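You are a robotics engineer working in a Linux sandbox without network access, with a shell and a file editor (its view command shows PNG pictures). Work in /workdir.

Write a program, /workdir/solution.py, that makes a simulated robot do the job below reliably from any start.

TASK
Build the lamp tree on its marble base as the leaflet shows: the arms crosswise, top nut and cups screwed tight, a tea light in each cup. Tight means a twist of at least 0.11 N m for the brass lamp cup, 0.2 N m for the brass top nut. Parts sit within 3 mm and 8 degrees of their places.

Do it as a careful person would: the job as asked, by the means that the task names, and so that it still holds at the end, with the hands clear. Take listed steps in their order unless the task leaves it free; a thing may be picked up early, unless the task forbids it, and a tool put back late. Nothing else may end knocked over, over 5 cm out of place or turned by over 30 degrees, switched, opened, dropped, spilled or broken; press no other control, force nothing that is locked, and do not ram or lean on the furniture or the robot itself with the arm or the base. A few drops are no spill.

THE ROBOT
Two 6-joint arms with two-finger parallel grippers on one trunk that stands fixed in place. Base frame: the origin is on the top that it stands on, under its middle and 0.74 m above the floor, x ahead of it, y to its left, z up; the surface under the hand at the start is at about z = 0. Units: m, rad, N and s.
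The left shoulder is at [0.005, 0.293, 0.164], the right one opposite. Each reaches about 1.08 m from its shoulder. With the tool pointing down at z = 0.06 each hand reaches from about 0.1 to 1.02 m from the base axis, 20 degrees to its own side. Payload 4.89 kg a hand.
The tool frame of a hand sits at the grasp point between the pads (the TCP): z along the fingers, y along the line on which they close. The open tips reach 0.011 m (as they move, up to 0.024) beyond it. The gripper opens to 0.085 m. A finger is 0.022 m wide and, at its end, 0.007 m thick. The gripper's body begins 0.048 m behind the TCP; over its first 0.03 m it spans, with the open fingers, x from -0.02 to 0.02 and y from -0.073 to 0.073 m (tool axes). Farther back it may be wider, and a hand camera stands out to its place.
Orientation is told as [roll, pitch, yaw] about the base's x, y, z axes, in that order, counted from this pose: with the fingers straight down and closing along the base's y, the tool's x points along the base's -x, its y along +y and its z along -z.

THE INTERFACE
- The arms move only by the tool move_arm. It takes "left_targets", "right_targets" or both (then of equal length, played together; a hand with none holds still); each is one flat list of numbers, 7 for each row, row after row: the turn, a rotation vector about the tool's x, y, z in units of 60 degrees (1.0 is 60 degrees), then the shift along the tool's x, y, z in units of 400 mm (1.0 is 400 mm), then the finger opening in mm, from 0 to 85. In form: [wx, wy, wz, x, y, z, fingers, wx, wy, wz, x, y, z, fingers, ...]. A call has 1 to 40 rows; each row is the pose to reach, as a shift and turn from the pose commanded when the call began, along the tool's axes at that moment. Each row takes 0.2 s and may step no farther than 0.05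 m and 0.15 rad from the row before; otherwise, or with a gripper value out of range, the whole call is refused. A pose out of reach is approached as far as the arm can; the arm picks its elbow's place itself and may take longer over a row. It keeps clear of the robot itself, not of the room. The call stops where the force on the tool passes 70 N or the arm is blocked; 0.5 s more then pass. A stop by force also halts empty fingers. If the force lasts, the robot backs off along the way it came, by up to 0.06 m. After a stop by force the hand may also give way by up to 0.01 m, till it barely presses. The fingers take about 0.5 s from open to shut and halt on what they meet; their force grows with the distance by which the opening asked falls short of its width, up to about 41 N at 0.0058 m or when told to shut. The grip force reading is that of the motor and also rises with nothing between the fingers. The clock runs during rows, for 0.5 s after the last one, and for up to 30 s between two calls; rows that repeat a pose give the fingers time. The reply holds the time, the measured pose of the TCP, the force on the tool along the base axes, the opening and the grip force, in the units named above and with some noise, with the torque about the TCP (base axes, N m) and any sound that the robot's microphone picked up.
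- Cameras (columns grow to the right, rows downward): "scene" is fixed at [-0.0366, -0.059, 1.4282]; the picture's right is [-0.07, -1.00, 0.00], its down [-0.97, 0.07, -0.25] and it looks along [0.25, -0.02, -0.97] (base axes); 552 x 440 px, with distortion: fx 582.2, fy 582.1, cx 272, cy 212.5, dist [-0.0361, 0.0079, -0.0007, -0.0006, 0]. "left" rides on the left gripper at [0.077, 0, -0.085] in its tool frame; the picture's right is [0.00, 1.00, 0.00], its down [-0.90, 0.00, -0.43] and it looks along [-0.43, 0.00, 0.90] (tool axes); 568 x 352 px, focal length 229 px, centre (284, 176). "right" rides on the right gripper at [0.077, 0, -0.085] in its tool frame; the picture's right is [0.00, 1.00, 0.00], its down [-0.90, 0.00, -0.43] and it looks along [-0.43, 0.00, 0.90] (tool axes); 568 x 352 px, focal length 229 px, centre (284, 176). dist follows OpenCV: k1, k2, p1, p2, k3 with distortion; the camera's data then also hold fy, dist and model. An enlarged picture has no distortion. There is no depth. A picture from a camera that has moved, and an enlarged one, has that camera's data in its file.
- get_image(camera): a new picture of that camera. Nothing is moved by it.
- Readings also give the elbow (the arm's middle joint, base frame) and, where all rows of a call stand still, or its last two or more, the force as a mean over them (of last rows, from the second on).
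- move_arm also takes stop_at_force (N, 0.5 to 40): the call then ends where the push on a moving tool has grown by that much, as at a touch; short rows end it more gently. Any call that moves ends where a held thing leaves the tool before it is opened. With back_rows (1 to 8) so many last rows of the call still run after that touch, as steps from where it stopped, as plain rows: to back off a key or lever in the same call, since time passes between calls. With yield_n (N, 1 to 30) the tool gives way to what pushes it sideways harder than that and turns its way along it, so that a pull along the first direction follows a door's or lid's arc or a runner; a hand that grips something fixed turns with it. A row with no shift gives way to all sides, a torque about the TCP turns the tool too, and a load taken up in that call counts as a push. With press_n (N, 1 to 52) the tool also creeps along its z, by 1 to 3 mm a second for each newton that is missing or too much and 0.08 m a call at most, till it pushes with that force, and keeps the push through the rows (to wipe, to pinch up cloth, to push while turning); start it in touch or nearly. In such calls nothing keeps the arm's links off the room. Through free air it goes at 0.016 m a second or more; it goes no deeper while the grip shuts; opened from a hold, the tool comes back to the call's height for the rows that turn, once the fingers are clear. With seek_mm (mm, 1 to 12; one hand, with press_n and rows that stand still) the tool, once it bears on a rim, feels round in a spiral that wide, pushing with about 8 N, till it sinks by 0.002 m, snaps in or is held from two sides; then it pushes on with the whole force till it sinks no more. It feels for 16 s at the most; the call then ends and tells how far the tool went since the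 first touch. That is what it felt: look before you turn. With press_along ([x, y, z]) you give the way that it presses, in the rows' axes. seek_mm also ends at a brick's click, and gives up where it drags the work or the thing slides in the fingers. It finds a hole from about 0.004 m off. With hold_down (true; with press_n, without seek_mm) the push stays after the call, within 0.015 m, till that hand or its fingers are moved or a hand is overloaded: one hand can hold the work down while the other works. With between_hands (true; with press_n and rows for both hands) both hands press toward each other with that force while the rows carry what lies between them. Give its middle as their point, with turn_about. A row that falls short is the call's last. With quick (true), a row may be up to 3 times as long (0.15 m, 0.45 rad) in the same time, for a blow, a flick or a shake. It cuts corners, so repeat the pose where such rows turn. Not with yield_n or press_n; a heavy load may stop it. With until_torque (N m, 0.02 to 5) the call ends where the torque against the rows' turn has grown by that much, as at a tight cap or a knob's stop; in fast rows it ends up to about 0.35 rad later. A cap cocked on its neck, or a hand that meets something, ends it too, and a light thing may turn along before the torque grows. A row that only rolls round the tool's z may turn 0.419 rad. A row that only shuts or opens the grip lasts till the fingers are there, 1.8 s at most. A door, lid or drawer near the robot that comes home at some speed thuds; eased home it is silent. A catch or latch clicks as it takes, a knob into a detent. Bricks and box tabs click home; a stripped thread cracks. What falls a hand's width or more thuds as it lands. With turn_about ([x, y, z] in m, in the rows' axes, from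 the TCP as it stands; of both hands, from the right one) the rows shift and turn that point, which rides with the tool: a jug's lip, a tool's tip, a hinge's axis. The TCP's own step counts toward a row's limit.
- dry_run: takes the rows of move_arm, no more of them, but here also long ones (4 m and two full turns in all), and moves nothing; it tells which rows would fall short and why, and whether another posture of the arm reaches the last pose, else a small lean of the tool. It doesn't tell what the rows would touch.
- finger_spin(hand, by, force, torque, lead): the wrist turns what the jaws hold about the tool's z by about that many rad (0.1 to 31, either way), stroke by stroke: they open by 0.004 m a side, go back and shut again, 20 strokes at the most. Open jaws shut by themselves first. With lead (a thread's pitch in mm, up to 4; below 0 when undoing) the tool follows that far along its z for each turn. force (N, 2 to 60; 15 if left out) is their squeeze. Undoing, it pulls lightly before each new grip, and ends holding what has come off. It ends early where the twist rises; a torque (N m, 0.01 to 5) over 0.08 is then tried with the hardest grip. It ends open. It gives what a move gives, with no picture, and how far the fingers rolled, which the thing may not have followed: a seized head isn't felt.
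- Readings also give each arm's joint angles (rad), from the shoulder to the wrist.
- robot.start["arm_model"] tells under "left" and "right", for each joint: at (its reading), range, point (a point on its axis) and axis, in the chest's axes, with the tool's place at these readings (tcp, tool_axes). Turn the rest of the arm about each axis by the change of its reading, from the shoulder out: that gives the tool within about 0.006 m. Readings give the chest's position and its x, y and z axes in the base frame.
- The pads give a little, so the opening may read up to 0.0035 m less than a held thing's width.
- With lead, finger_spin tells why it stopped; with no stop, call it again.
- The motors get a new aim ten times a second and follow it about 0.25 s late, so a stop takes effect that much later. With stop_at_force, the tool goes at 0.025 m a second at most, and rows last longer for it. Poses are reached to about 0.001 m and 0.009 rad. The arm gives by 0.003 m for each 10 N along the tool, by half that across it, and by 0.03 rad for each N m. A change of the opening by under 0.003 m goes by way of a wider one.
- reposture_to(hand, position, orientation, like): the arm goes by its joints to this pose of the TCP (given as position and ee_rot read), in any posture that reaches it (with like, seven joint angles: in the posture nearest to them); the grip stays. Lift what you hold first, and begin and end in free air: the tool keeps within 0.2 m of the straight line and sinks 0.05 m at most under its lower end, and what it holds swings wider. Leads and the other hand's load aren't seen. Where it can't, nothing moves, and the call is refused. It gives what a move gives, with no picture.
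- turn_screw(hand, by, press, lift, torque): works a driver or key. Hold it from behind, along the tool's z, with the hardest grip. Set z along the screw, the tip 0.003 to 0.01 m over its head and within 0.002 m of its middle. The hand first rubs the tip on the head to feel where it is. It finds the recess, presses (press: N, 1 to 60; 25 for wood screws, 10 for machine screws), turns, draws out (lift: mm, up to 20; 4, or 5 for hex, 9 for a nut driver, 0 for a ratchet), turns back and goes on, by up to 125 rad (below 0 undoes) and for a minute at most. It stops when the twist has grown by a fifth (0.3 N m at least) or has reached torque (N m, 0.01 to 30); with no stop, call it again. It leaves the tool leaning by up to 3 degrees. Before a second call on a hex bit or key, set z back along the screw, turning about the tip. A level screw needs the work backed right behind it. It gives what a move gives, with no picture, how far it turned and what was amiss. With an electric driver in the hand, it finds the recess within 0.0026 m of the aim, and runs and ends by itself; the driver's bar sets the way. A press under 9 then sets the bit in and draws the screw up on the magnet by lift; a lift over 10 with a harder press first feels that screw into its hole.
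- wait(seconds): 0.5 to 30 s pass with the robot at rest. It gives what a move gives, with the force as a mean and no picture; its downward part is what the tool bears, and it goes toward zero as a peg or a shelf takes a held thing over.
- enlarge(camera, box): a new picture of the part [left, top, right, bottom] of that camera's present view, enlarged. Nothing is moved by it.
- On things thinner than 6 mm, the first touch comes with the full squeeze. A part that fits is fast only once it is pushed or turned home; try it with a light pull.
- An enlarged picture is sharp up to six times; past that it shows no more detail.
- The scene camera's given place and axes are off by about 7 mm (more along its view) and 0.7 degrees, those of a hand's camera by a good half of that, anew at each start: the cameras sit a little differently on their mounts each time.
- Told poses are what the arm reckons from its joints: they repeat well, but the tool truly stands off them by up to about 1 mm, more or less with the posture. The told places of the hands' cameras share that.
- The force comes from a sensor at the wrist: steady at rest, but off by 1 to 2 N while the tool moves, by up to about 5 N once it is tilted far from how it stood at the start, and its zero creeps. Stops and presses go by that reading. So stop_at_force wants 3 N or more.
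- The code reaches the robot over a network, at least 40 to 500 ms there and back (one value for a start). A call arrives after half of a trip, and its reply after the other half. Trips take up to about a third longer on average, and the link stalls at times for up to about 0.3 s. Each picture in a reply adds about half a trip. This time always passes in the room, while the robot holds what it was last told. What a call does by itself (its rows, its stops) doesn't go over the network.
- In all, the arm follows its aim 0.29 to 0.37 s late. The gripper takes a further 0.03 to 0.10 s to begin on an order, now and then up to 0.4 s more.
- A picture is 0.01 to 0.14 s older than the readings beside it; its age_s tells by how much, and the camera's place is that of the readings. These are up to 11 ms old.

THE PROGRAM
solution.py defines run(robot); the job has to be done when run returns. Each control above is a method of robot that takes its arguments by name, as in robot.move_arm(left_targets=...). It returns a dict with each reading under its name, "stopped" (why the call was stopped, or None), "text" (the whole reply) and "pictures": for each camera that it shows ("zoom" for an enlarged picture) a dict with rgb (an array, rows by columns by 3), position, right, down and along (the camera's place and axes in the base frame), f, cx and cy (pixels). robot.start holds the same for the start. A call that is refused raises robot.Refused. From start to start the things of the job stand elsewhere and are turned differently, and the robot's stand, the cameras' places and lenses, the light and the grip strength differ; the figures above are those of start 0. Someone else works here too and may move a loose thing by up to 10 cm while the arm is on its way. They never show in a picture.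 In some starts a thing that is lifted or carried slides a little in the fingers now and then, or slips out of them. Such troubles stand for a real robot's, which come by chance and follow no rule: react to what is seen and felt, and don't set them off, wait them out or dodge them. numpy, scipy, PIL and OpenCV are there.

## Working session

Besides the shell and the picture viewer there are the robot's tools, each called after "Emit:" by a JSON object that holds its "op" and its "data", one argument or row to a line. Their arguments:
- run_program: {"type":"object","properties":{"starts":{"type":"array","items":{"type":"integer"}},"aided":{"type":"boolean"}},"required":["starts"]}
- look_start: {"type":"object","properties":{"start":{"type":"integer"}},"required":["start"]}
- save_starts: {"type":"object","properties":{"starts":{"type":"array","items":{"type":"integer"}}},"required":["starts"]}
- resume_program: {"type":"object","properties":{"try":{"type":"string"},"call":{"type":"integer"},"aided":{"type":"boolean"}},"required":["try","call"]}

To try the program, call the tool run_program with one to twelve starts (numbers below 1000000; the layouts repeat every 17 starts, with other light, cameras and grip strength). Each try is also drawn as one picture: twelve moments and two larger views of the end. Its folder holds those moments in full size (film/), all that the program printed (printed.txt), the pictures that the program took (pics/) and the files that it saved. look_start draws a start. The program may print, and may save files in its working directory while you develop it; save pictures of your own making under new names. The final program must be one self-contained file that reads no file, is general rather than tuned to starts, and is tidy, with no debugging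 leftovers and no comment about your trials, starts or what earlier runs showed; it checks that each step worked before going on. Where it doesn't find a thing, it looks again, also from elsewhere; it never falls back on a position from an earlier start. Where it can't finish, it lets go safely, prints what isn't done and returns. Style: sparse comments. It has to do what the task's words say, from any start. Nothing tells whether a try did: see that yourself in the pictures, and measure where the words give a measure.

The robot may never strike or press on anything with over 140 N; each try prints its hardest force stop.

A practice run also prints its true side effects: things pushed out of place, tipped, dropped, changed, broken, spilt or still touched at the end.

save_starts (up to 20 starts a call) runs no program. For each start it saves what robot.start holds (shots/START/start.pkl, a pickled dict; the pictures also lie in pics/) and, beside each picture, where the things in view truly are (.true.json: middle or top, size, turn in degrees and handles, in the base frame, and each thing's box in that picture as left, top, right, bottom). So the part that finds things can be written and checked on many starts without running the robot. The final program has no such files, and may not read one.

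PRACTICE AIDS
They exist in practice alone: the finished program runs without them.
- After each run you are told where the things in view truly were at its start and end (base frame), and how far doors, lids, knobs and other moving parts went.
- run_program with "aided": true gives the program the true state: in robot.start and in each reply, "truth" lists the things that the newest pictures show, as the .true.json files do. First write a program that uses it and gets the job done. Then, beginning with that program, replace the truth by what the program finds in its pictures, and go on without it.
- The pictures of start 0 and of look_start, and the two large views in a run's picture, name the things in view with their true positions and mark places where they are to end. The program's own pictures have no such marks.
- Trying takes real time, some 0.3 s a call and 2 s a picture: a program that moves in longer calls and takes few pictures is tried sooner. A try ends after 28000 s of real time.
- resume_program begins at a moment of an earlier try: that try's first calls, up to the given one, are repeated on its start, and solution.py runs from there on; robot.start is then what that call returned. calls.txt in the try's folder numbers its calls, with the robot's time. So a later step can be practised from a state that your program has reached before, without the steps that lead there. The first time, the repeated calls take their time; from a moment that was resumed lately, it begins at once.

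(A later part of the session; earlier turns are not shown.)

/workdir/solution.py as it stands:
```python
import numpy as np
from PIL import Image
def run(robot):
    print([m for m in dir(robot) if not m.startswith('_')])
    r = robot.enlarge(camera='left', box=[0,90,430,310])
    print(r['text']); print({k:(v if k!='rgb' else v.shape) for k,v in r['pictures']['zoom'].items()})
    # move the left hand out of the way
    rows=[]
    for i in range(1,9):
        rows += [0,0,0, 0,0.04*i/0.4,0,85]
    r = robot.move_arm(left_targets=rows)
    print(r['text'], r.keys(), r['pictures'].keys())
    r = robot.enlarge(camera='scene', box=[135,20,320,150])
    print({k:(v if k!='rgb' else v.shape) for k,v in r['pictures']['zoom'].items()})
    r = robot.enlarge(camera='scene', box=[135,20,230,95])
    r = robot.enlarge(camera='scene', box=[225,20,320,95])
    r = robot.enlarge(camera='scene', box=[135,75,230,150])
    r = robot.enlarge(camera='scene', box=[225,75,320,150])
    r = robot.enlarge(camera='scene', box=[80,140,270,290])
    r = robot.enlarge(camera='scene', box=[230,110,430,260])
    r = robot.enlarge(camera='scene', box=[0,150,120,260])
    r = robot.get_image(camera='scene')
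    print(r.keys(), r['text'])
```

```bash
cd /workdir; python3 - <<'EOF'
import json,pickle,glob
import numpy as np
for s in range(17):
    th={}
    for c in ['scene','left','right']:
        for t in json.load(open(f'shots/{s}/pics/000_{c}.true.json'))['things']:
            th[(t['name'],tuple(t.get('centre',[])))]=t
    st=pickle.load(open(f'shots/{s}/start.pkl','rb'))
    print('---',s,st['left_position'],st['left_ee_rot'],st['right_position'],st['right_ee_rot'],st['chest position'],st['arm_model']['left']['point'][0],st['arm_model']['right']['point'][0])
    for k in sorted(th): 
        t=th[k]
        if s in (2,12) or t['name'] in('marble lamp base','lamp tree leaflet','long lamp arm','short lamp arm','red bead','green bead','brass top nut'): print('   ',k,t.get('size'),t.get('yaw'))
EOF
```

```text
--- 0 [0.5585, 0.0578, 0.3311] [0.0, 0.0, 0.002] [0.4075, -0.3859, 0.354] [0.0, 0.0, 0.0] [0.0001, -0.0001, 0.1638] [0.06, 0.42, 0.0] [0.06, -0.42, 0.0]
    ('brass top nut', (0.493, 0.067, 0.023)) [0.027, 0.027, 0.046] -28.0
    ('green bead', (0.407, 0.076, 0.028)) [0.036, 0.036, 0.055] 136.0
    ('lamp tree leaflet', (0.635, 0.0, 0.133)) [0.42, 0.193, 0.265] -90.0
    ('long lamp arm', (0.466, 0.266, 0.012)) [0.232, 0.03, 0.023] -96.0
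    ('marble lamp base', (0.24, 0.041, 0.084)) [0.13, 0.13, 0.168] 9.0
    ('red bead', (0.455, -0.113, 0.02)) [0.042, 0.042, 0.04] -78.0
    ('short lamp arm', (0.33, 0.224, 0.012)) [0.168, 0.03, 0.023] 8.0
--- 1 [0.5562, 0.071, 0.3185] [0.0, 0.0, 0.0] [0.3314, -0.3395, 0.3266] [0.002, 0.0, 0.0] [-0.0, -0.0001, 0.1641] [0.06, 0.42, 0.0] [0.06, -0.42, 0.0]
    ('brass top nut', (0.228, 0.092, 0.023)) [0.027, 0.027, 0.046] 157.0
    ('green bead', (0.351, 0.141, 0.028)) [0.036, 0.036, 0.055] -21.0
    ('lamp tree leaflet', (0.626, -0.002, 0.133)) [0.42, 0.193, 0.265] -89.0
    ('long lamp arm', (0.453, 0.25, 0.012)) [0.232, 0.03, 0.023] -76.0
    ('marble lamp base', (0.301, -0.02, 0.084)) [0.13, 0.13, 0.168] -96.0
    ('red bead', (0.139, 0.029, 0.02)) [0.042, 0.042, 0.04] -112.0
    ('short lamp arm', (0.266, 0.233, 0.012)) [0.168, 0.03, 0.023] -110.0
--- 2 [0.5842, 0.291, 0.305] [0.0, 0.0, 0.0] [0.5113, -0.2308, 0.3076] [0.0, -0.002, 0.0] [0.0, 0.0, 0.1642] [0.06, 0.42, 0.0] [0.06, -0.42, 0.0]
    ('brass lamp cup', (0.251, -0.287, 0.012)) [0.046, 0.046, 0.023] -111.0
    ('brass lamp cup', (0.263, -0.033, 0.012)) [0.046, 0.046, 0.023] 146.0
    ('brass lamp cup', (0.314, -0.146, 0.012)) [0.046, 0.046, 0.023] 90.0
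    ('brass lamp cup', (0.42, -0.215, 0.012)) [0.046, 0.046, 0.023] -95.0
    ('brass top nut', (0.306, 0.223, 0.023)) [0.027, 0.027, 0.046] 140.0
    ('green bead', (0.161, 0.115, 0.028)) [0.036, 0.036, 0.055] 15.0
    ('lamp tree leaflet', (0.634, 0.001, 0.133)) [0.42, 0.193, 0.265] -90.0
    ('long lamp arm', (0.484, 0.169, 0.012)) [0.232, 0.03, 0.023] 80.0
    ('marble lamp base', (0.325, 0.099, 0.084)) [0.13, 0.13, 0.168] 84.0
    ('painted pine box', (0.423, 0.5, 0.013)) [0.099, 0.048, 0.026] -88.0
    ('red bead', (0.226, 0.249, 0.02)) [0.042, 0.042, 0.04] -152.0
    ('short lamp arm', (0.406, 0.379, 0.012)) [0.168, 0.03, 0.023] 6.0
    ('tea light', (0.206, -0.375, 0.009)) [0.038, 0.038, 0.018] -154.0
    ('tea light', (0.355, -0.012, 0.009)) [0.038, 0.038, 0.018] -17.0
    ('tea light', (0.411, -0.132, 0.009)) [0.038, 0.038, 0.018] 49.0
    ('tea light', (0.463, -0.353, 0.009)) [0.038, 0.038, 0.018] 35.0
--- 3 [0.5122, 0.229, 0.2731] [0.0, 0.0, 0.0] [0.5175, -0.2161, 0.3457] [0.002, -0.002, -0.002] [-0.0001, -0.0, 0.164] [0.06, 0.42, 0.0] [0.06, -0.42, 0.0]
    ('brass top nut', (0.312, 0.107, 0.023)) [0.027, 0.027, 0.046] 44.0
    ('green bead', (0.139, 0.147, 0.028)) [0.036, 0.036, 0.055] 142.0
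    ('lamp tree leaflet', (0.635, 0.0, 0.133)) [0.42, 0.193, 0.265] -90.0
    ('long lamp arm', (0.449, 0.276, 0.012)) [0.232, 0.03, 0.023] -83.0
    ('marble lamp base', (0.37, -0.012, 0.084)) [0.13, 0.13, 0.168] -85.0
    ('red bead', (0.244, 0.389, 0.02)) [0.042, 0.042, 0.04] 87.0
    ('short lamp arm', (0.323, 0.312, 0.012)) [0.168, 0.03, 0.023] -109.0
--- 4 [0.5526, 0.0963, 0.2554] [-0.002, -0.002, 0.002] [0.4072, -0.3856, 0.3177] [0.0, -0.002, 0.0] [0.0001, -0.0001, 0.164] [0.06, 0.42, 0.0] [0.06, -0.42, 0.0]
    ('brass top nut', (0.121, 0.16, 0.023)) [0.027, 0.027, 0.046] 27.0
    ('green bead', (0.244, 0.153, 0.028)) [0.036, 0.036, 0.055] -100.0
    ('lamp tree leaflet', (0.635, 0.0, 0.133)) [0.42, 0.193, 0.265] -90.0
    ('long lamp arm', (0.479, 0.16, 0.012)) [0.232, 0.03, 0.023] -87.0
    ('marble lamp base', (0.183, -0.039, 0.084)) [0.13, 0.13, 0.168] 167.0
    ('red bead', (0.392, 0.095, 0.02)) [0.042, 0.042, 0.04] 93.0
    ('short lamp arm', (0.363, 0.243, 0.012)) [0.168, 0.03, 0.023] -98.0
--- 5 [0.5417, 0.1455, 0.3301] [0.0, -0.002, 0.0] [0.5338, -0.3038, 0.2961] [0.002, 0.0, 0.0] [0.0002, 0.0002, 0.1641] [0.06, 0.42, 0.0] [0.06, -0.42, 0.0]
    ('brass top nut', (0.294, 0.297, 0.023)) [0.027, 0.027, 0.046] -116.0
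    ('green bead', (0.397, -0.072, 0.028)) [0.036, 0.036, 0.055] 120.0
    ('lamp tree leaflet', (0.632, -0.001, 0.133)) [0.42, 0.193, 0.265] -89.0
    ('long lamp arm', (0.447, 0.188, 0.012)) [0.232, 0.03, 0.023] 98.0
    ('marble lamp base', (0.278, 0.026, 0.084)) [0.13, 0.13, 0.168] 91.0
    ('red bead', (0.146, 0.096, 0.02)) [0.042, 0.042, 0.04] 6.0
    ('short lamp arm', (0.36, 0.243, 0.012)) [0.168, 0.03, 0.023] 87.0
--- 6 [0.56, 0.0334, 0.3351] [0.0, 0.0, 0.0] [0.4166, -0.3759, 0.3397] [0.0, -0.002, -0.002] [-0.0, -0.0001, 0.164] [0.06, 0.42, 0.0] [0.06, -0.42, 0.0]
    ('brass top nut', (0.222, 0.168, 0.023)) [0.027, 0.027, 0.046] 90.0
    ('green bead', (0.193, 0.254, 0.028)) [0.036, 0.036, 0.055] 68.0
    ('lamp tree leaflet', (0.585, 0.0, 0.133)) [0.42, 0.193, 0.265] -90.0
    ('long lamp arm', (0.418, 0.307, 0.012)) [0.232, 0.03, 0.023] 92.0
    ('marble lamp base', (0.347, 0.045, 0.084)) [0.13, 0.13, 0.168] 76.0
    ('red bead', (0.331, -0.115, 0.02)) [0.042, 0.042, 0.04] -108.0
    ('short lamp arm', (0.329, 0.237, 0.012)) [0.168, 0.03, 0.023] 67.0
--- 7 [0.4738, -0.0389, 0.2684] [0.0, 0.0, 0.002] [0.4087, -0.384, 0.2929] [0.0, 0.0, 0.002] [0.0001, 0.0001, 0.1639] [0.06, 0.42, 0.0] [0.06, -0.42, 0.0]
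    ('brass top nut', (0.487, 0.22, 0.023)) [0.027, 0.027, 0.046] 63.0
    ('green bead', (0.282, 0.132, 0.028)) [0.036, 0.036, 0.055] -100.0
    ('lamp tree leaflet', (0.635, -0.05, 0.133)) [0.42, 0.193, 0.265] -90.0
    ('long lamp arm', (0.289, 0.311, 0.012)) [0.232, 0.03, 0.023] 10.0
    ('marble lamp base', (0.256, -0.063, 0.084)) [0.13, 0.13, 0.168] 79.0
    ('red bead', (0.184, 0.127, 0.02)) [0.042, 0.042, 0.04] 4.0
    ('short lamp arm', (0.357, 0.143, 0.012)) [0.168, 0.03, 0.023] 93.0
--- 8 [0.5572, 0.0658, 0.3585] [0.0, 0.0, 0.0] [0.4634, -0.3166, 0.2725] [0.0, 0.0, 0.0] [-0.0001, -0.0, 0.164] [0.06, 0.42, 0.0] [0.06, -0.42, 0.0]
    ('brass top nut', (0.212, 0.361, 0.023)) [0.027, 0.027, 0.046] 115.0
    ('green bead', (0.063, 0.222, 0.028)) [0.036, 0.036, 0.055] -23.0
    ('lamp tree leaflet', (0.583, -0.084, 0.133)) [0.42, 0.193, 0.265] -91.0
    ('long lamp arm', (0.409, 0.159, 0.012)) [0.232, 0.03, 0.023] -86.0
    ('marble lamp base', (0.281, -0.019, 0.084)) [0.13, 0.13, 0.168] -54.0
    ('red bead', (0.14, 0.134, 0.02)) [0.042, 0.042, 0.04] -137.0
    ('short lamp arm', (0.319, 0.223, 0.012)) [0.168, 0.03, 0.023] -77.0
--- 9 [0.5602, 0.0278, 0.3026] [0.0, 0.0, 0.0] [0.4323, -0.3572, 0.3334] [0.0, -0.002, 0.0] [0.0001, 0.0, 0.1641] [0.06, 0.42, 0.0] [0.06, -0.42, 0.0]
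    ('brass top nut', (0.119, 0.09, 0.023)) [0.027, 0.027, 0.046] -156.0
    ('green bead', (0.184, 0.373, 0.028)) [0.036, 0.036, 0.055] -123.0
    ('lamp tree leaflet', (0.635, 0.0, 0.133)) [0.42, 0.193, 0.265] -90.0
    ('long lamp arm', (0.476, 0.252, 0.012)) [0.232, 0.03, 0.023] -94.0
    ('marble lamp base', (0.22, -0.019, 0.084)) [0.13, 0.13, 0.168] 172.0
    ('red bead', (0.204, 0.16, 0.02)) [0.042, 0.042, 0.04] -179.0
    ('short lamp arm', (0.353, 0.15, 0.012)) [0.168, 0.03, 0.023] 179.0
--- 10 [0.5299, 0.1834, 0.2654] [0.0, 0.0, 0.0] [0.5163, -0.22, 0.3081] [0.0, 0.0, 0.0] [-0.0, -0.0001, 0.1639] [0.06, 0.42, 0.0] [0.06, -0.42, 0.0]
    ('brass top nut', (0.298, 0.257, 0.023)) [0.027, 0.027, 0.046] -170.0
    ('green bead', (0.281, 0.393, 0.028)) [0.036, 0.036, 0.055] 65.0
    ('lamp tree leaflet', (0.615, -0.018, 0.133)) [0.42, 0.193, 0.265] -88.0
    ('long lamp arm', (0.46, 0.226, 0.012)) [0.232, 0.03, 0.023] -83.0
    ('marble lamp base', (0.239, 0.007, 0.084)) [0.13, 0.13, 0.168] -112.0
    ('red bead', (0.418, -0.027, 0.02)) [0.042, 0.042, 0.04] 12.0
    ('short lamp arm', (0.356, 0.274, 0.012)) [0.168, 0.03, 0.023] -87.0
--- 11 [0.466, 0.0912, 0.3555] [0.0, 0.0, 0.0] [0.475, -0.2983, 0.3354] [0.0, 0.0, -0.002] [0.0001, -0.0, 0.164] [0.06, 0.42, 0.0] [0.06, -0.42, 0.0]
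    ('brass top nut', (0.177, 0.265, 0.023)) [0.027, 0.027, 0.046] 99.0
    ('green bead', (0.101, -0.042, 0.028)) [0.036, 0.036, 0.055] -83.0
    ('lamp tree leaflet', (0.519, 0.019, 0.133)) [0.42, 0.193, 0.265] -88.0
    ('long lamp arm', (0.091, 0.157, 0.012)) [0.232, 0.03, 0.023] -72.0
    ('marble lamp base', (0.249, 0.012, 0.084)) [0.13, 0.13, 0.168] -93.0
    ('red bead', (0.337, 0.182, 0.02)) [0.042, 0.042, 0.04] -78.0
    ('short lamp arm', (0.433, 0.338, 0.012)) [0.168, 0.03, 0.023] -108.0
--- 12 [0.4728, -0.0388, 0.2771] [0.002, 0.0, 0.005] [0.1497, -0.6648, 0.3522] [-0.002, 0.0, 0.0] [0.0002, -0.0001, 0.164] [0.06, 0.42, 0.0] [0.06, -0.42, 0.0]
    ('brass lamp cup', (0.152, -0.636, 0.012)) [0.046, 0.046, 0.023] -99.0
    ('brass lamp cup', (0.175, -0.717, 0.012)) [0.046, 0.046, 0.023] -23.0
    ('brass lamp cup', (0.24, -0.496, 0.012)) [0.046, 0.046, 0.023] -48.0
    ('brass lamp cup', (0.362, -0.535, 0.012)) [0.046, 0.046, 0.023] -65.0
    ('brass top nut', (0.254, -0.095, 0.023)) [0.027, 0.027, 0.046] 28.0
    ('green bead', (0.463, -0.219, 0.028)) [0.036, 0.036, 0.055] -161.0
    ('lamp tree leaflet', (0.635, -0.3, 0.133)) [0.42, 0.193, 0.265] -90.0
    ('long lamp arm', (0.534, -0.032, 0.012)) [0.232, 0.03, 0.023] 4.0
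    ('marble lamp base', (0.295, -0.286, 0.084)) [0.13, 0.13, 0.168] -94.0
    ('painted pine box', (0.423, 0.2, 0.013)) [0.099, 0.048, 0.026] -88.0
    ('red bead', (0.176, -0.338, 0.02)) [0.042, 0.042, 0.04] -116.0
    ('short lamp arm', (0.334, -0.114, 0.012)) [0.168, 0.03, 0.023] 70.0
    ('tea light', (0.313, -0.424, 0.009)) [0.038, 0.038, 0.018] -112.0
    ('tea light', (0.321, -0.682, 0.009)) [0.038, 0.038, 0.018] -107.0
    ('tea light', (0.338, -0.605, 0.009)) [0.038, 0.038, 0.018] -11.0
    ('tea light', (0.474, -0.361, 0.009)) [0.038, 0.038, 0.018] -90.0
--- 13 [0.5935, 0.1907, 0.3352] [0.0, 0.0, 0.0] [0.5976, -0.2463, 0.3135] [0.0, 0.0, 0.0] [0.0001, -0.0, 0.1638] [0.06, 0.42, 0.0] [0.06, -0.42, 0.0]
    ('brass top nut', (0.554, 0.248, 0.023)) [0.027, 0.027, 0.046] 91.0
    ('green bead', (0.318, 0.242, 0.028)) [0.036, 0.036, 0.055] -18.0
    ('lamp tree leaflet', (0.635, 0.0, 0.133)) [0.42, 0.193, 0.265] -90.0
    ('long lamp arm', (0.472, 0.158, 0.012)) [0.232, 0.03, 0.023] -100.0
    ('marble lamp base', (0.269, 0.032, 0.084)) [0.13, 0.13, 0.168] -116.0
    ('red bead', (0.316, 0.165, 0.02)) [0.042, 0.042, 0.04] 3.0
    ('short lamp arm', (0.391, 0.329, 0.012)) [0.168, 0.03, 0.023] 166.0
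--- 14 [0.5499, 0.1125, 0.3491] [0.0, 0.0, 0.002] [0.4024, -0.3907, 0.3281] [0.0, 0.0, 0.0] [0.0001, 0.0001, 0.164] [0.06, 0.42, 0.0] [0.06, -0.42, 0.0]
    ('brass top nut', (0.181, 0.193, 0.023)) [0.027, 0.027, 0.046] -3.0
    ('green bead', (0.176, 0.324, 0.028)) [0.036, 0.036, 0.055] -59.0
    ('lamp tree leaflet', (0.63, -0.043, 0.133)) [0.42, 0.193, 0.265] -90.0
    ('long lamp arm', (0.454, 0.208, 0.012)) [0.232, 0.03, 0.023] -88.0
    ('marble lamp base', (0.322, -0.063, 0.084)) [0.13, 0.13, 0.168] 30.0
    ('red bead', (0.166, 0.022, 0.02)) [0.042, 0.042, 0.04] 10.0
    ('short lamp arm', (0.36, 0.174, 0.012)) [0.168, 0.03, 0.023] -97.0
--- 15 [0.5859, 0.1533, 0.2867] [0.0, 0.0, 0.002] [0.4692, -0.3076, 0.3095] [0.0, -0.002, 0.002] [0.0, -0.0002, 0.1639] [0.06, 0.42, 0.0] [0.06, -0.42, 0.0]
    ('brass top nut', (0.387, 0.218, 0.023)) [0.027, 0.027, 0.046] 178.0
    ('green bead', (0.322, 0.381, 0.028)) [0.036, 0.036, 0.055] 106.0
    ('lamp tree leaflet', (0.635, 0.0, 0.133)) [0.42, 0.193, 0.265] -90.0
    ('long lamp arm', (0.442, 0.318, 0.012)) [0.232, 0.03, 0.023] 92.0
    ('marble lamp base', (0.264, 0.091, 0.084)) [0.13, 0.13, 0.168] -70.0
    ('red bead', (0.117, 0.196, 0.02)) [0.042, 0.042, 0.04] -72.0
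    ('short lamp arm', (0.322, 0.305, 0.012)) [0.168, 0.03, 0.023] 167.0
--- 16 [0.4739, -0.0261, 0.2776] [0.0, 0.0, 0.0] [0.2856, -0.3795, 0.354] [0.0, 0.0, 0.0] [0.0001, -0.0001, 0.164] [0.06, 0.42, 0.0] [0.06, -0.42, 0.0]
    ('brass top nut', (0.5, 0.12, 0.023)) [0.027, 0.027, 0.046] -39.0
    ('green bead', (0.213, 0.303, 0.028)) [0.036, 0.036, 0.055] 26.0
    ('lamp tree leaflet', (0.633, -0.014, 0.133)) [0.42, 0.193, 0.265] -90.0
    ('long lamp arm', (0.472, 0.314, 0.012)) [0.232, 0.03, 0.023] 53.0
    ('marble lamp base', (0.408, -0.034, 0.084)) [0.13, 0.13, 0.168] 38.0
    ('red bead', (0.334, 0.314, 0.02)) [0.042, 0.042, 0.04] -119.0
    ('short lamp arm', (0.192, 0.029, 0.012)) [0.168, 0.03, 0.023] -169.0
```

```bash
cd /workdir; cat > montage.py <<'EOF'
import sys
from PIL import Image, ImageDraw
def montage(files,out,cols=2,scale=1):
    ims=[Image.open(f).convert('RGB') for f in files]
    if scale!=1: ims=[i.resize((int(i.width*scale),int(i.height*scale)),Image.LANCZOS) for i in ims]
    w=max(i.width for i in ims); h=max(i.height for i in ims)
    rows=(len(ims)+cols-1)//cols
    W=Image.new('RGB',(w*cols,h*rows))
    for k,(i,f) in enumerate(zip(ims,files)):
        W.paste(i,((k%cols)*w,(k//cols)*h)); ImageDraw.Draw(W).text(((k%cols)*w+2,(k//cols)*h+2),'/'.join(f.split('/')[-3:]).replace('/pics',''),fill=(255,255,0))
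    W.save(out)
if __name__=='__main__':
    montage(sys.argv[4:],sys.argv[1],int(sys.argv[2]),float(sys.argv[3]))
EOF
python3 montage.py /tmp/a.png 2 1.5 runs/002_start0/pics/00[4567]_zoom.png; python3 montage.py /tmp/b.png 2 1.3 runs/002_start0/pics/00[389]_zoom.png runs/002_start0/pics/010_zoom.png
```

```text
(no output)
```

View /tmp/a.png

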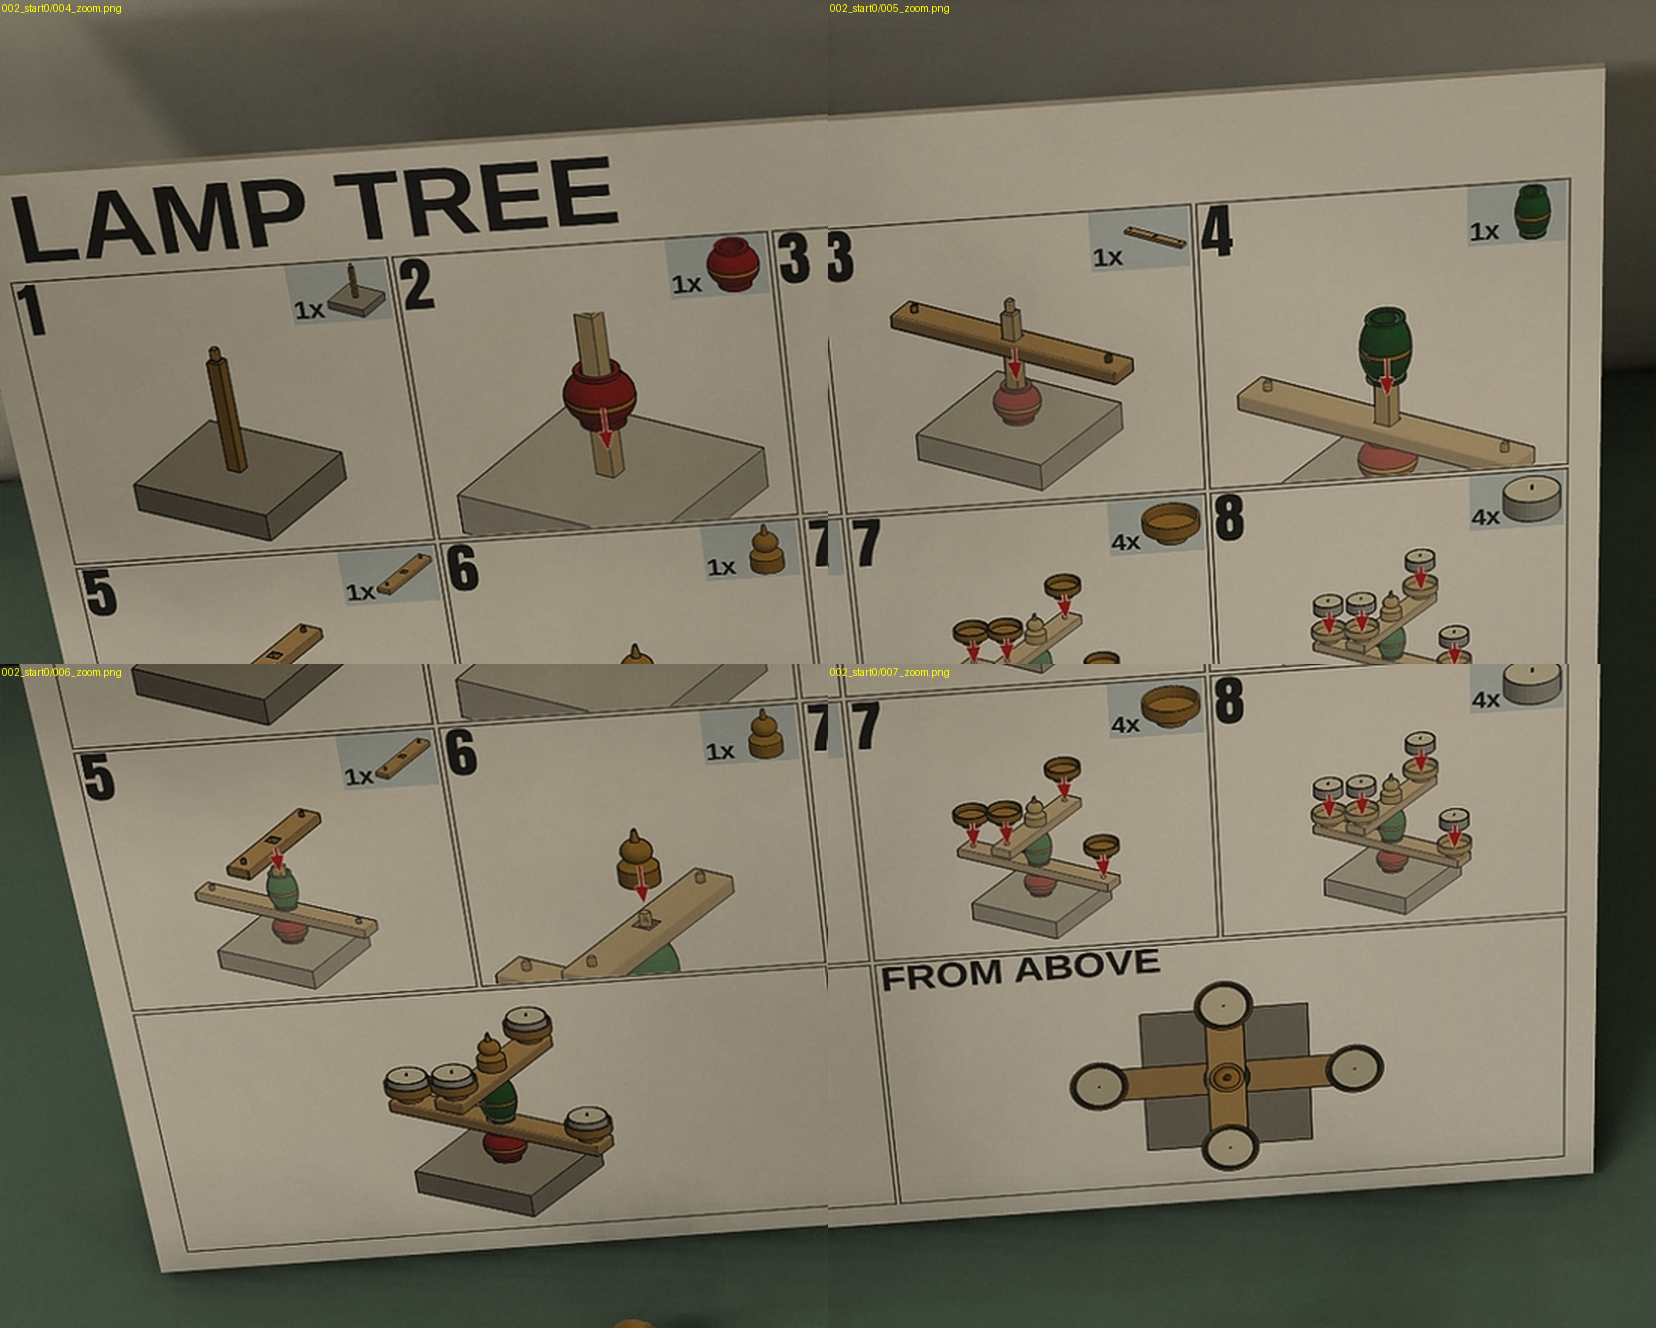

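View /tmp/b.png

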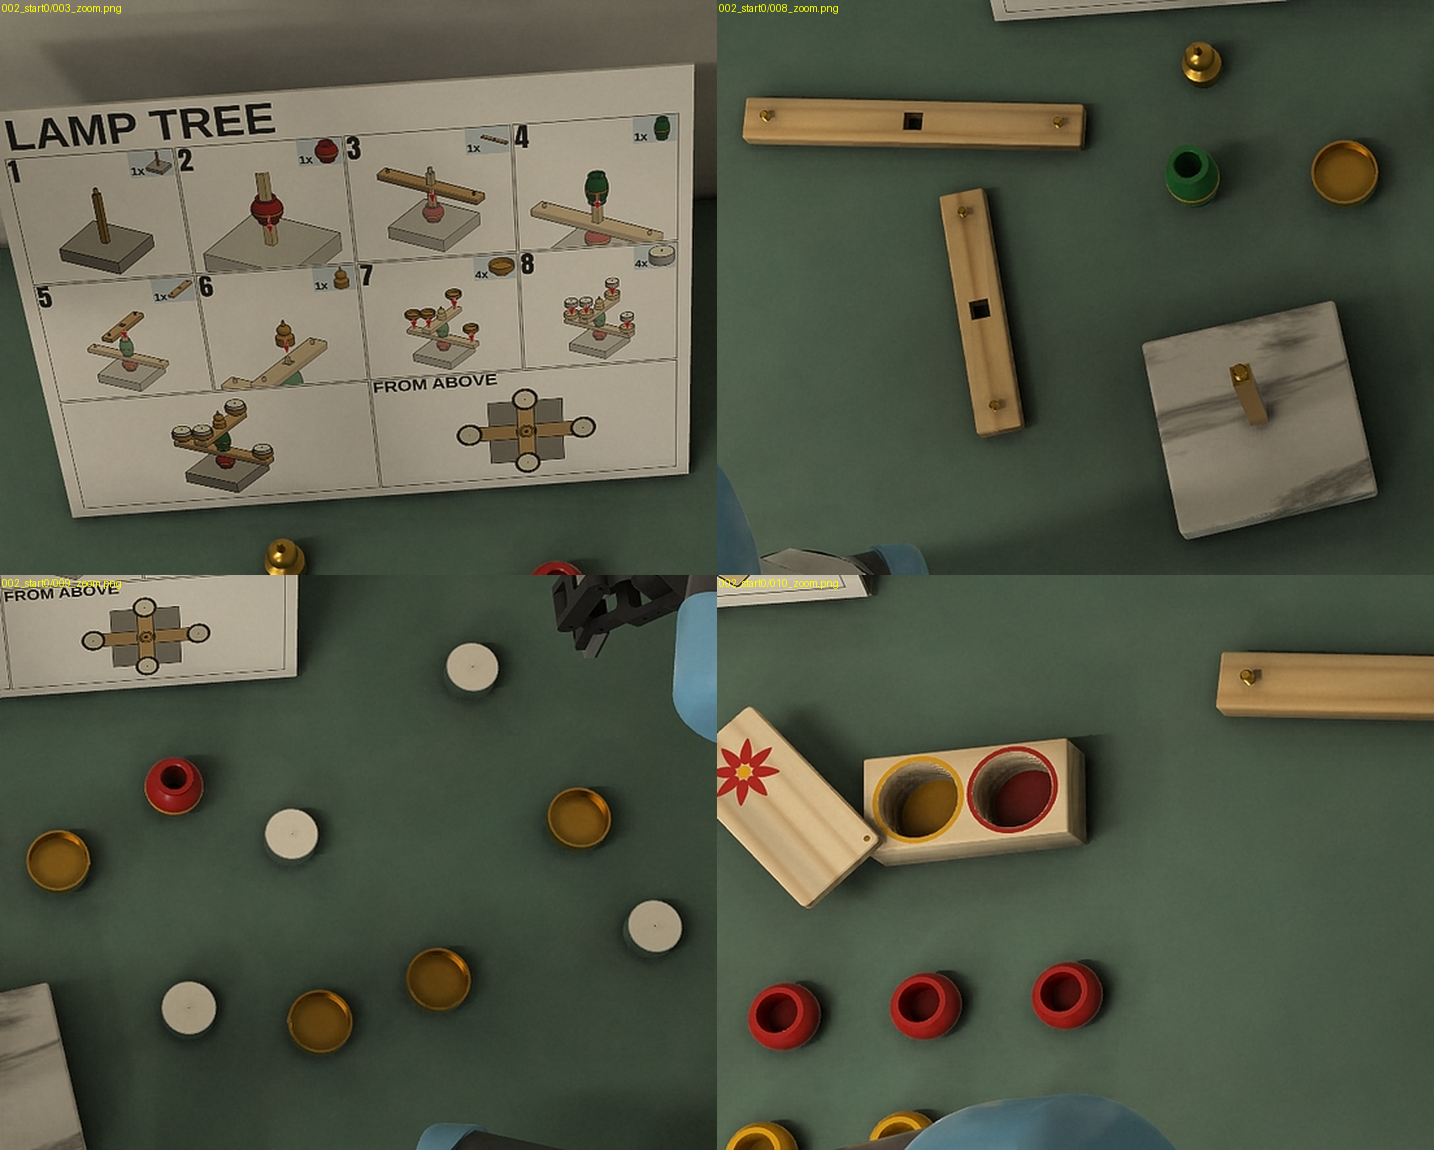

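```bash
mkdir -p /workdir/dev && cd /workdir/dev && cat > xlib.py <<'EOF'
import numpy as np, pickle, cv2
from scipy.spatial.transform import Rotation as Rot
R0=np.diag([-1.,1,-1])
def rot(v): return Rot.from_rotvec(v).as_matrix()
def Rz(a): return rot([0,0,a])
def ori(yaw,tilt=0): return Rz(yaw)@rot([0,-tilt,0])@R0   # tilt>0: fingers point away from the camera side (camera low)
class X:
    def __init__(s,robot):
        s.robot=robot; s.r=robot.start; s.g={'left':85,'right':85}; s.log=[]; s.truth={}
    def pose(s,h):
        return np.array(s.r[h+'_position']), Rot.from_euler('xyz',s.r[h+'_ee_rot']).as_matrix()@R0
    def brief(s,h,tag=''):
        r=s.r
        print(tag,h,'t',r['clock'],r[h+'_position'],r[h+'_ee_rot'],'F',r[h+'_ft_force'],'T',r[h+'_ft_torque'],'w',r[h+'_grip_width'],r[h+'_grasp_force'],'stop',r['stopped'])
        for l in r['text'].split('\n'):
            if not l.startswith(('left','right','chest','clock')): print('    >>',l)
    def move(s,h,p=None,R=None,g=None,step=0.045,hold=0,**kw):
        p0,Ra=s.pose(h)
        p=p0 if p is None else np.array(p,float); R=Ra if R is None else R
        if g is not None: s.g[h]=g
        d=Ra.T@(p-p0); w=Rot.from_matrix(Ra.T@R).as_rotvec()
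        n=max(1,int(np.ceil(max(np.linalg.norm(d)/step,np.linalg.norm(w)/0.14))))
        assert n+hold<=40,n
        rows=[]
        for i in list(range(1,n+1))+[n]*hold:
            rows+=[*(w*i/n/(np.pi/3)),*(d*i/n/0.4),s.g[h]]
        s.r=s.robot.move_arm(**{h+'_targets':[float(v) for v in rows]},**kw)
        if s.r['stopped']: s.brief(h,'STOP')
        return s.r
    def rows(s,h,rows,**kw):
        flat=[]
        for w,d in rows: flat+=[*(np.array(w)/(np.pi/3)),*(np.array(d)/0.4),s.g[h]]
        s.r=s.robot.move_arm(**{h+'_targets':[float(v) for v in flat]},**kw); return s.r
    def grip(s,h,g):
        s.g[h]=g; return s.rows(h,[([0,0,0],[0,0,0])])
    def fine(s,h,p,R):
        for k in range(2): s.move(h,p,R)
    def pic(s,h,tag=''):
        r=s.robot.get_image(camera=h); pc=r['pictures'][h]
        s.log.append(dict(tag=tag,pic=pc,hand=h,read={k:v for k,v in s.r.items() if k not in('pictures',)},truth=r.get('truth'))); s.lastpic=pc; s.truth=r.get('truth'); return pc
    def zoom(s,h,pt,size,tag=''):
        if h=='scene': c=s.robot.start['pictures']['scene']; q=np.array(pt)-c['position']; v=np.array([c['right']@q,c['down']@q,c['along']@q]); f,cx,cy=c['f'],c['cx'],c['cy']; W,H=552,440
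        else:
            p,R=s.pose(h); q=R.T@(np.array(pt)-p)-np.array([0.077,0,-0.085]); v=np.array([[0,1,0],[-0.903,0,-0.43],[-0.43,0,0.903]])@q; f,cx,cy=229.2,284,176; W,H=568,352
        u=f*v[0]/v[2]+cx; w=f*v[1]/v[2]+cy; hh=max(f*size/v[2]/2,H/12); hw=hh*W/H
        u=np.clip(u,hw,W-hw); w=np.clip(w,hh,H-hh)
        r=s.robot.enlarge(camera=h,box=[int(round(x)) for x in (u-hw,w-hh,u+hw,w+hh)]); pc=r['pictures']['zoom']
        s.log.append(dict(tag=tag,pic=pc,hand=h,read={k:v for k,v in s.r.items() if k not in('pictures',)},truth=r.get('truth'))); s.truth=r.get('truth'); return pc
    def save(s): pickle.dump(s.log,open('log.pkl','wb'))
EOF
cat > e1.py <<'EOF'
def run(robot):
    x=X(robot)
    print(robot.start['truth'])
    def view(h,pt,yaw,tilt,dist,size,tag,full=False):
        R=ori(yaw,tilt); d=R@np.array([-0.43,0,0.903])
        d=R@(rot([0,-0.0,0])@np.array([-0.43,0,0.903]))
        p=np.array(pt)-dist*d-R@np.array([0.077,0,-0.085])
        cur=x.pose(h)[0]
        x.move(h,[cur[0],cur[1],max(cur[2],0.24)]); x.move(h,[p[0],p[1],max(0.24,p[2])],R); x.move(h,p,R); x.brief(h,tag)
        if full: x.pic(h,tag)
        x.zoom(h,pt,size,tag)
    view('left',[0.455,-0.113,0.02],-0.3,0.5,0.2,0.06,'red',True)
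    view('left',[0.407,0.076,0.028],0.3,0.5,0.2,0.07,'green')
    view('left',[0.493,0.067,0.023],0.6,0.4,0.2,0.06,'nut')
    view('left',[0.24,0.041,0.16],-1.2,0.9,0.17,0.04,'post',True)
    x.zoom('left',[0.24,0.041,0.09],0.2)
    view('left',[0.24,0.041,0.16],-1.2,-0.44,0.17,0.04,'posttop',True)
    view('left',[0.33,0.224,0.014],-1.2,-0.44,0.17,0.04,'hole',True)
    view('left',[0.33+0.068,0.224+0.0095,0.014],-1.2,0.5,0.2,0.04,'stud',True)
    x.move('left',[0.4,0.35,0.3],ori(0))
    view('right',[0.404,-0.026,0.012],0.5,0.5,0.2,0.05,'cup')
    view('right',[0.404,-0.026,0.012],0.5,-0.44,0.17,0.05,'cuptop')
    view('right',[0.413,-0.194,0.009],0.5,0.5,0.2,0.05,'tea')
    x.move('right',[0.4,-0.2,0.3]);
    x.move('right',[0.3,-0.1,0.35],ori(np.pi*0.9,0)); x.brief('right'); x.pic('right')
    x.save()
EOF
cat xlib.py e1.py > ../solution.py
```

```text
(no output)
```

Emit:
{"op": "run_program", "data": {
  "starts": [0],
  "aided": true
}}

```text
start 0: the program ran to its end; ended at 63 s after 50 calls; force stops 1, the hardest at 70 N; side effects: none; picture: runs/003_start0/film.png
truly, at the start (base frame, m): marble lamp base middle [0.24, 0.041, 0.084], turned 9.0 degrees; red bead middle [0.455, -0.113, 0.02], turned -78.0 degrees; long lamp arm middle [0.466, 0.266, 0.012], turned -96.0 degrees; tea light middle [0.325, -0.443, 0.009], turned -79.0 degrees; tea light middle [0.291, -0.11, 0.009], turned -174.0 degrees; green bead middle [0.407, 0.076, 0.028], turned 136.0 degrees; short lamp arm middle [0.33, 0.224, 0.012], turned 8.0 degrees; tea light middle [0.531, -0.337, 0.009], turned 42.0 degrees; tea light middle [0.413, -0.194, 0.009], turned 24.0 degrees; brass lamp cup middle [0.408, -0.399, 0.012], turned 79.0 degrees; brass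 lamp cup middle [0.273, -0.2, 0.012], turned 55.0 degrees; brass lamp cup middle [0.297, -0.286, 0.012], turned 93.0 degrees; brass lamp cup middle [0.404, -0.026, 0.012], turned 145.0 degrees; brass top nut middle [0.493, 0.067, 0.023], turned -28.0 degrees; lamp tree leaflet middle [0.635, 0.0, 0.133], turned -90.0 degrees
truly, at the end (base frame, m): marble lamp base middle [0.24, 0.041, 0.084], turned 9.0 degrees; red bead middle [0.455, -0.113, 0.02], turned -78.0 degrees; long lamp arm middle [0.466, 0.266, 0.012], turned -96.0 degrees; tea light middle [0.325, -0.443, 0.009], turned -79.0 degrees; tea light middle [0.291, -0.11, 0.009], turned -174.0 degrees; green bead middle [0.407, 0.076, 0.028], turned 136.0 degrees; short lamp arm middle [0.33, 0.224, 0.012], turned 8.0 degrees; tea light middle [0.531, -0.337, 0.009], turned 42.0 degrees; tea light middle [0.413, -0.194, 0.009], turned 24.0 degrees; brass lamp cup middle [0.408, -0.399, 0.012], turned 79.0 degrees; brass lamp cup middle [0.273, -0.2, 0.012], turned 55.0 degrees; brass lamp cup middle [0.297, -0.286, 0.012], turned 93.0 degrees; brass lamp cup middle [0.404, -0.026, 0.012], turned 145.0 degrees; brass top nut middle [0.493, 0.067, 0.023], turned -28.0 degrees; red pot middle [0.323, 0.455, 0.009], turned -90.0 degrees; painted pine box middle [0.423, 0.5, 0.013], turned -88.0 degrees
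7, -0.493, 0.3] F [-0.3, 0.3, 0.5] T [-0.07, 0.0, 0.0] w 0.0851 0.0 stop stopped in row 3 (left hand): the force on the tool passed its limit at 70 N (the readings are from after the stop); the commanded pose is now the measured one
    >> stops so far: 1, the hardest at 70 N
    >> stopped in row 3 (left hand): the force on the tool passed its limit at 70 N (the readings are from after the stop); the commanded pose is now the measured one
green left t 9.9 [0.355, 0.0605, 0.1238] [0.007, -0.493, 0.3] F [-0.3, 0.3, 0.5] T [-0.07, 0.0, 0.0] w 0.0851 0.0 stop stopped in row 3 (left hand): the force on the tool passed its limit at 70 N (the readings are from after the stop); the commanded pose is now the measured one
    >> stops so far: 1, the hardest at 70 N
    >> stopped in row 3 (left hand): the force on the tool passed its limit at 70 N (the readings are from after the stop); the commanded pose is now the measured one
nut left t 14.3 [0.456, 0.0408, 0.1073] [-0.002, -0.4, 0.604] F [0.3, -0.2, 0.0] T [0.03, 0.01, 0.05] w 0.0851 0.0 stop None
    >> stops so far: 1, the hardest at 70 N
post left t 20.6 [0.2206, 0.0892, 0.2208] [0.002, -0.902, -1.201] F [-0.8, 0.4, -0.3] T [-0.19, -0.15, -0.03] w 0.0851 0.2 stop None
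    >> stops so far: 1, the hardest at 70 N
posttop left t 26.1 [0.2521, 0.0103, 0.2206] [0.003, 0.438, -1.203] F [0.3, 0.3, 0.2] T [0.02, 0.03, 0.06] w 0.0851 0.1 stop None
    >> stops so far: 1, the hardest at 70 N
hole left t 31.2 [0.3412, 0.1928, 0.0743] [-0.002, 0.443, -1.199] F [0.8, -0.3, 0.2] T [0.07, 0.1, 0.06] w 0.0851 0.0 stop None
    >> stops so far: 1, the hardest at 70 N
stud left t 37.0 [0.3782, 0.2843, 0.0936] [-0.004, -0.501, -1.201] F [-0.3, -0.3, 0.4] T [-0.01, -0.07, -0.04] w 0.0851 0.2 stop None
    >> stops so far: 1, the hardest at 70 N
cup right t 45.3 [0.3572, -0.0516, 0.0916] [-0.003, -0.504, 0.508] F [-0.5, 0.7, 1.8] T [-0.14, 0.01, -0.01] w 0.0851 0.1 stop None
    >> stops so far: 1, the hardest at 70 N
cuptop right t 50.9 [0.4322, -0.0098, 0.0725] [-0.002, 0.442, 0.497] F [0.1, -1.3, -0.6] T [0.13, 0.06, -0.09] w 0.0851 0.1 stop None
    >> stops so far: 1, the hardest at 70 N
tea right t 56.6 [0.366, -0.2208, 0.0885] [-0.003, -0.499, 0.497] F [-0.4, 0.4, 1.6] T [-0.09, 0.01, 0.0] w 0.0851 0.2 stop None
    >> stops so far: 1, the hardest at 70 N
 right t 62.9 [0.3001, -0.1001, 0.3492] [-0.003, 0.0, 2.831] F [-0.2, -0.1, 0.0] T [0.03, -0.02, 0.0] w 0.0851 0.1 stop None
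    >> stops so far: 1, the hardest at 70 N
```

```bash
cd /workdir; cut -c1-300 runs/003_start0/printed.txt | head -8; ls runs/003_start0 runs/003_start0/pics | tr '\n' ' '; python3 montage.py /tmp/a.png 3 1 runs/003_start0/pics/*_zoom.png
```

```text
[{'name': 'marble lamp base', 'centre': [0.24, 0.041, 0.084], 'size': [0.13, 0.13, 0.168], 'yaw': 9.0, 'tilt': 0, 'foot_top_z': [0.0, 0.168]}, {'name': 'red bead', 'centre': [0.455, -0.113, 0.02], 'size': [0.042, 0.042, 0.04], 'yaw': -78.0, 'tilt': 0, 'foot_top_z': [0.0, 0.04]}, {'name': 'long lamp 
red left t 4.5 [0.4037, -0.0977, 0.1] [-0.005, -0.501, -0.299] F [-0.5, 0.0, 0.3] T [-0.07, -0.07, 0.01] w 0.0851 0.0 stop None
STOP left t 9.9 [0.355, 0.0605, 0.1238] [0.007, -0.493, 0.3] F [-0.3, 0.3, 0.5] T [-0.07, 0.0, 0.0] w 0.0851 0.0 stop stopped in row 3 (left hand): the force on the tool passed its limit at 70 N (the readings are from after the stop); the commanded pose is now the measured one
    >> stops so far: 1, the hardest at 70 N
    >> stopped in row 3 (left hand): the force on the tool passed its limit at 70 N (the readings are from after the stop); the commanded pose is now the measured one
green left t 9.9 [0.355, 0.0605, 0.1238] [0.007, -0.493, 0.3] F [-0.3, 0.3, 0.5] T [-0.07, 0.0, 0.0] w 0.0851 0.0 stop stopped in row 3 (left hand): the force on the tool passed its limit at 70 N (the readings are from after the stop); the commanded pose is now the measured one
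    >> stops so far: 1, the hardest at 70 N
    >> stopped in row 3 (left hand): the force on the tool passed its limit at 70 N (the readings are from after the stop); the commanded pose is now the measured one
runs/003_start0: calls.txt film film.png log.pkl pics printed.txt solution.py  runs/003_start0/pics: 000_left.json 000_left.png 000_right.json 000_right.png 000_scene.json 000_scene.png 004_left.json 004_left.png 005_zoom.json 005_zoom.png 010_zoom.json 010_zoom.png 015_zoom.json 015_zoom.png 020_left.json 020_left.png 021_zoom.json 021_zoom.png 022_zoom.json 022_zoom.png 027_left.json 027_left.png 028_zoom.json 028_zoom.png 033_left.json 033_left.png 034_zoom.json 034_zoom.png 039_left.json 039_left.png 040_zoom.json 040_zoom.png 046_zoom.json 046_zoom.png 051_zoom.json 051_zoom.png 056_zoom.json 056_zoom.png 060_right.json 060_right.png 
```

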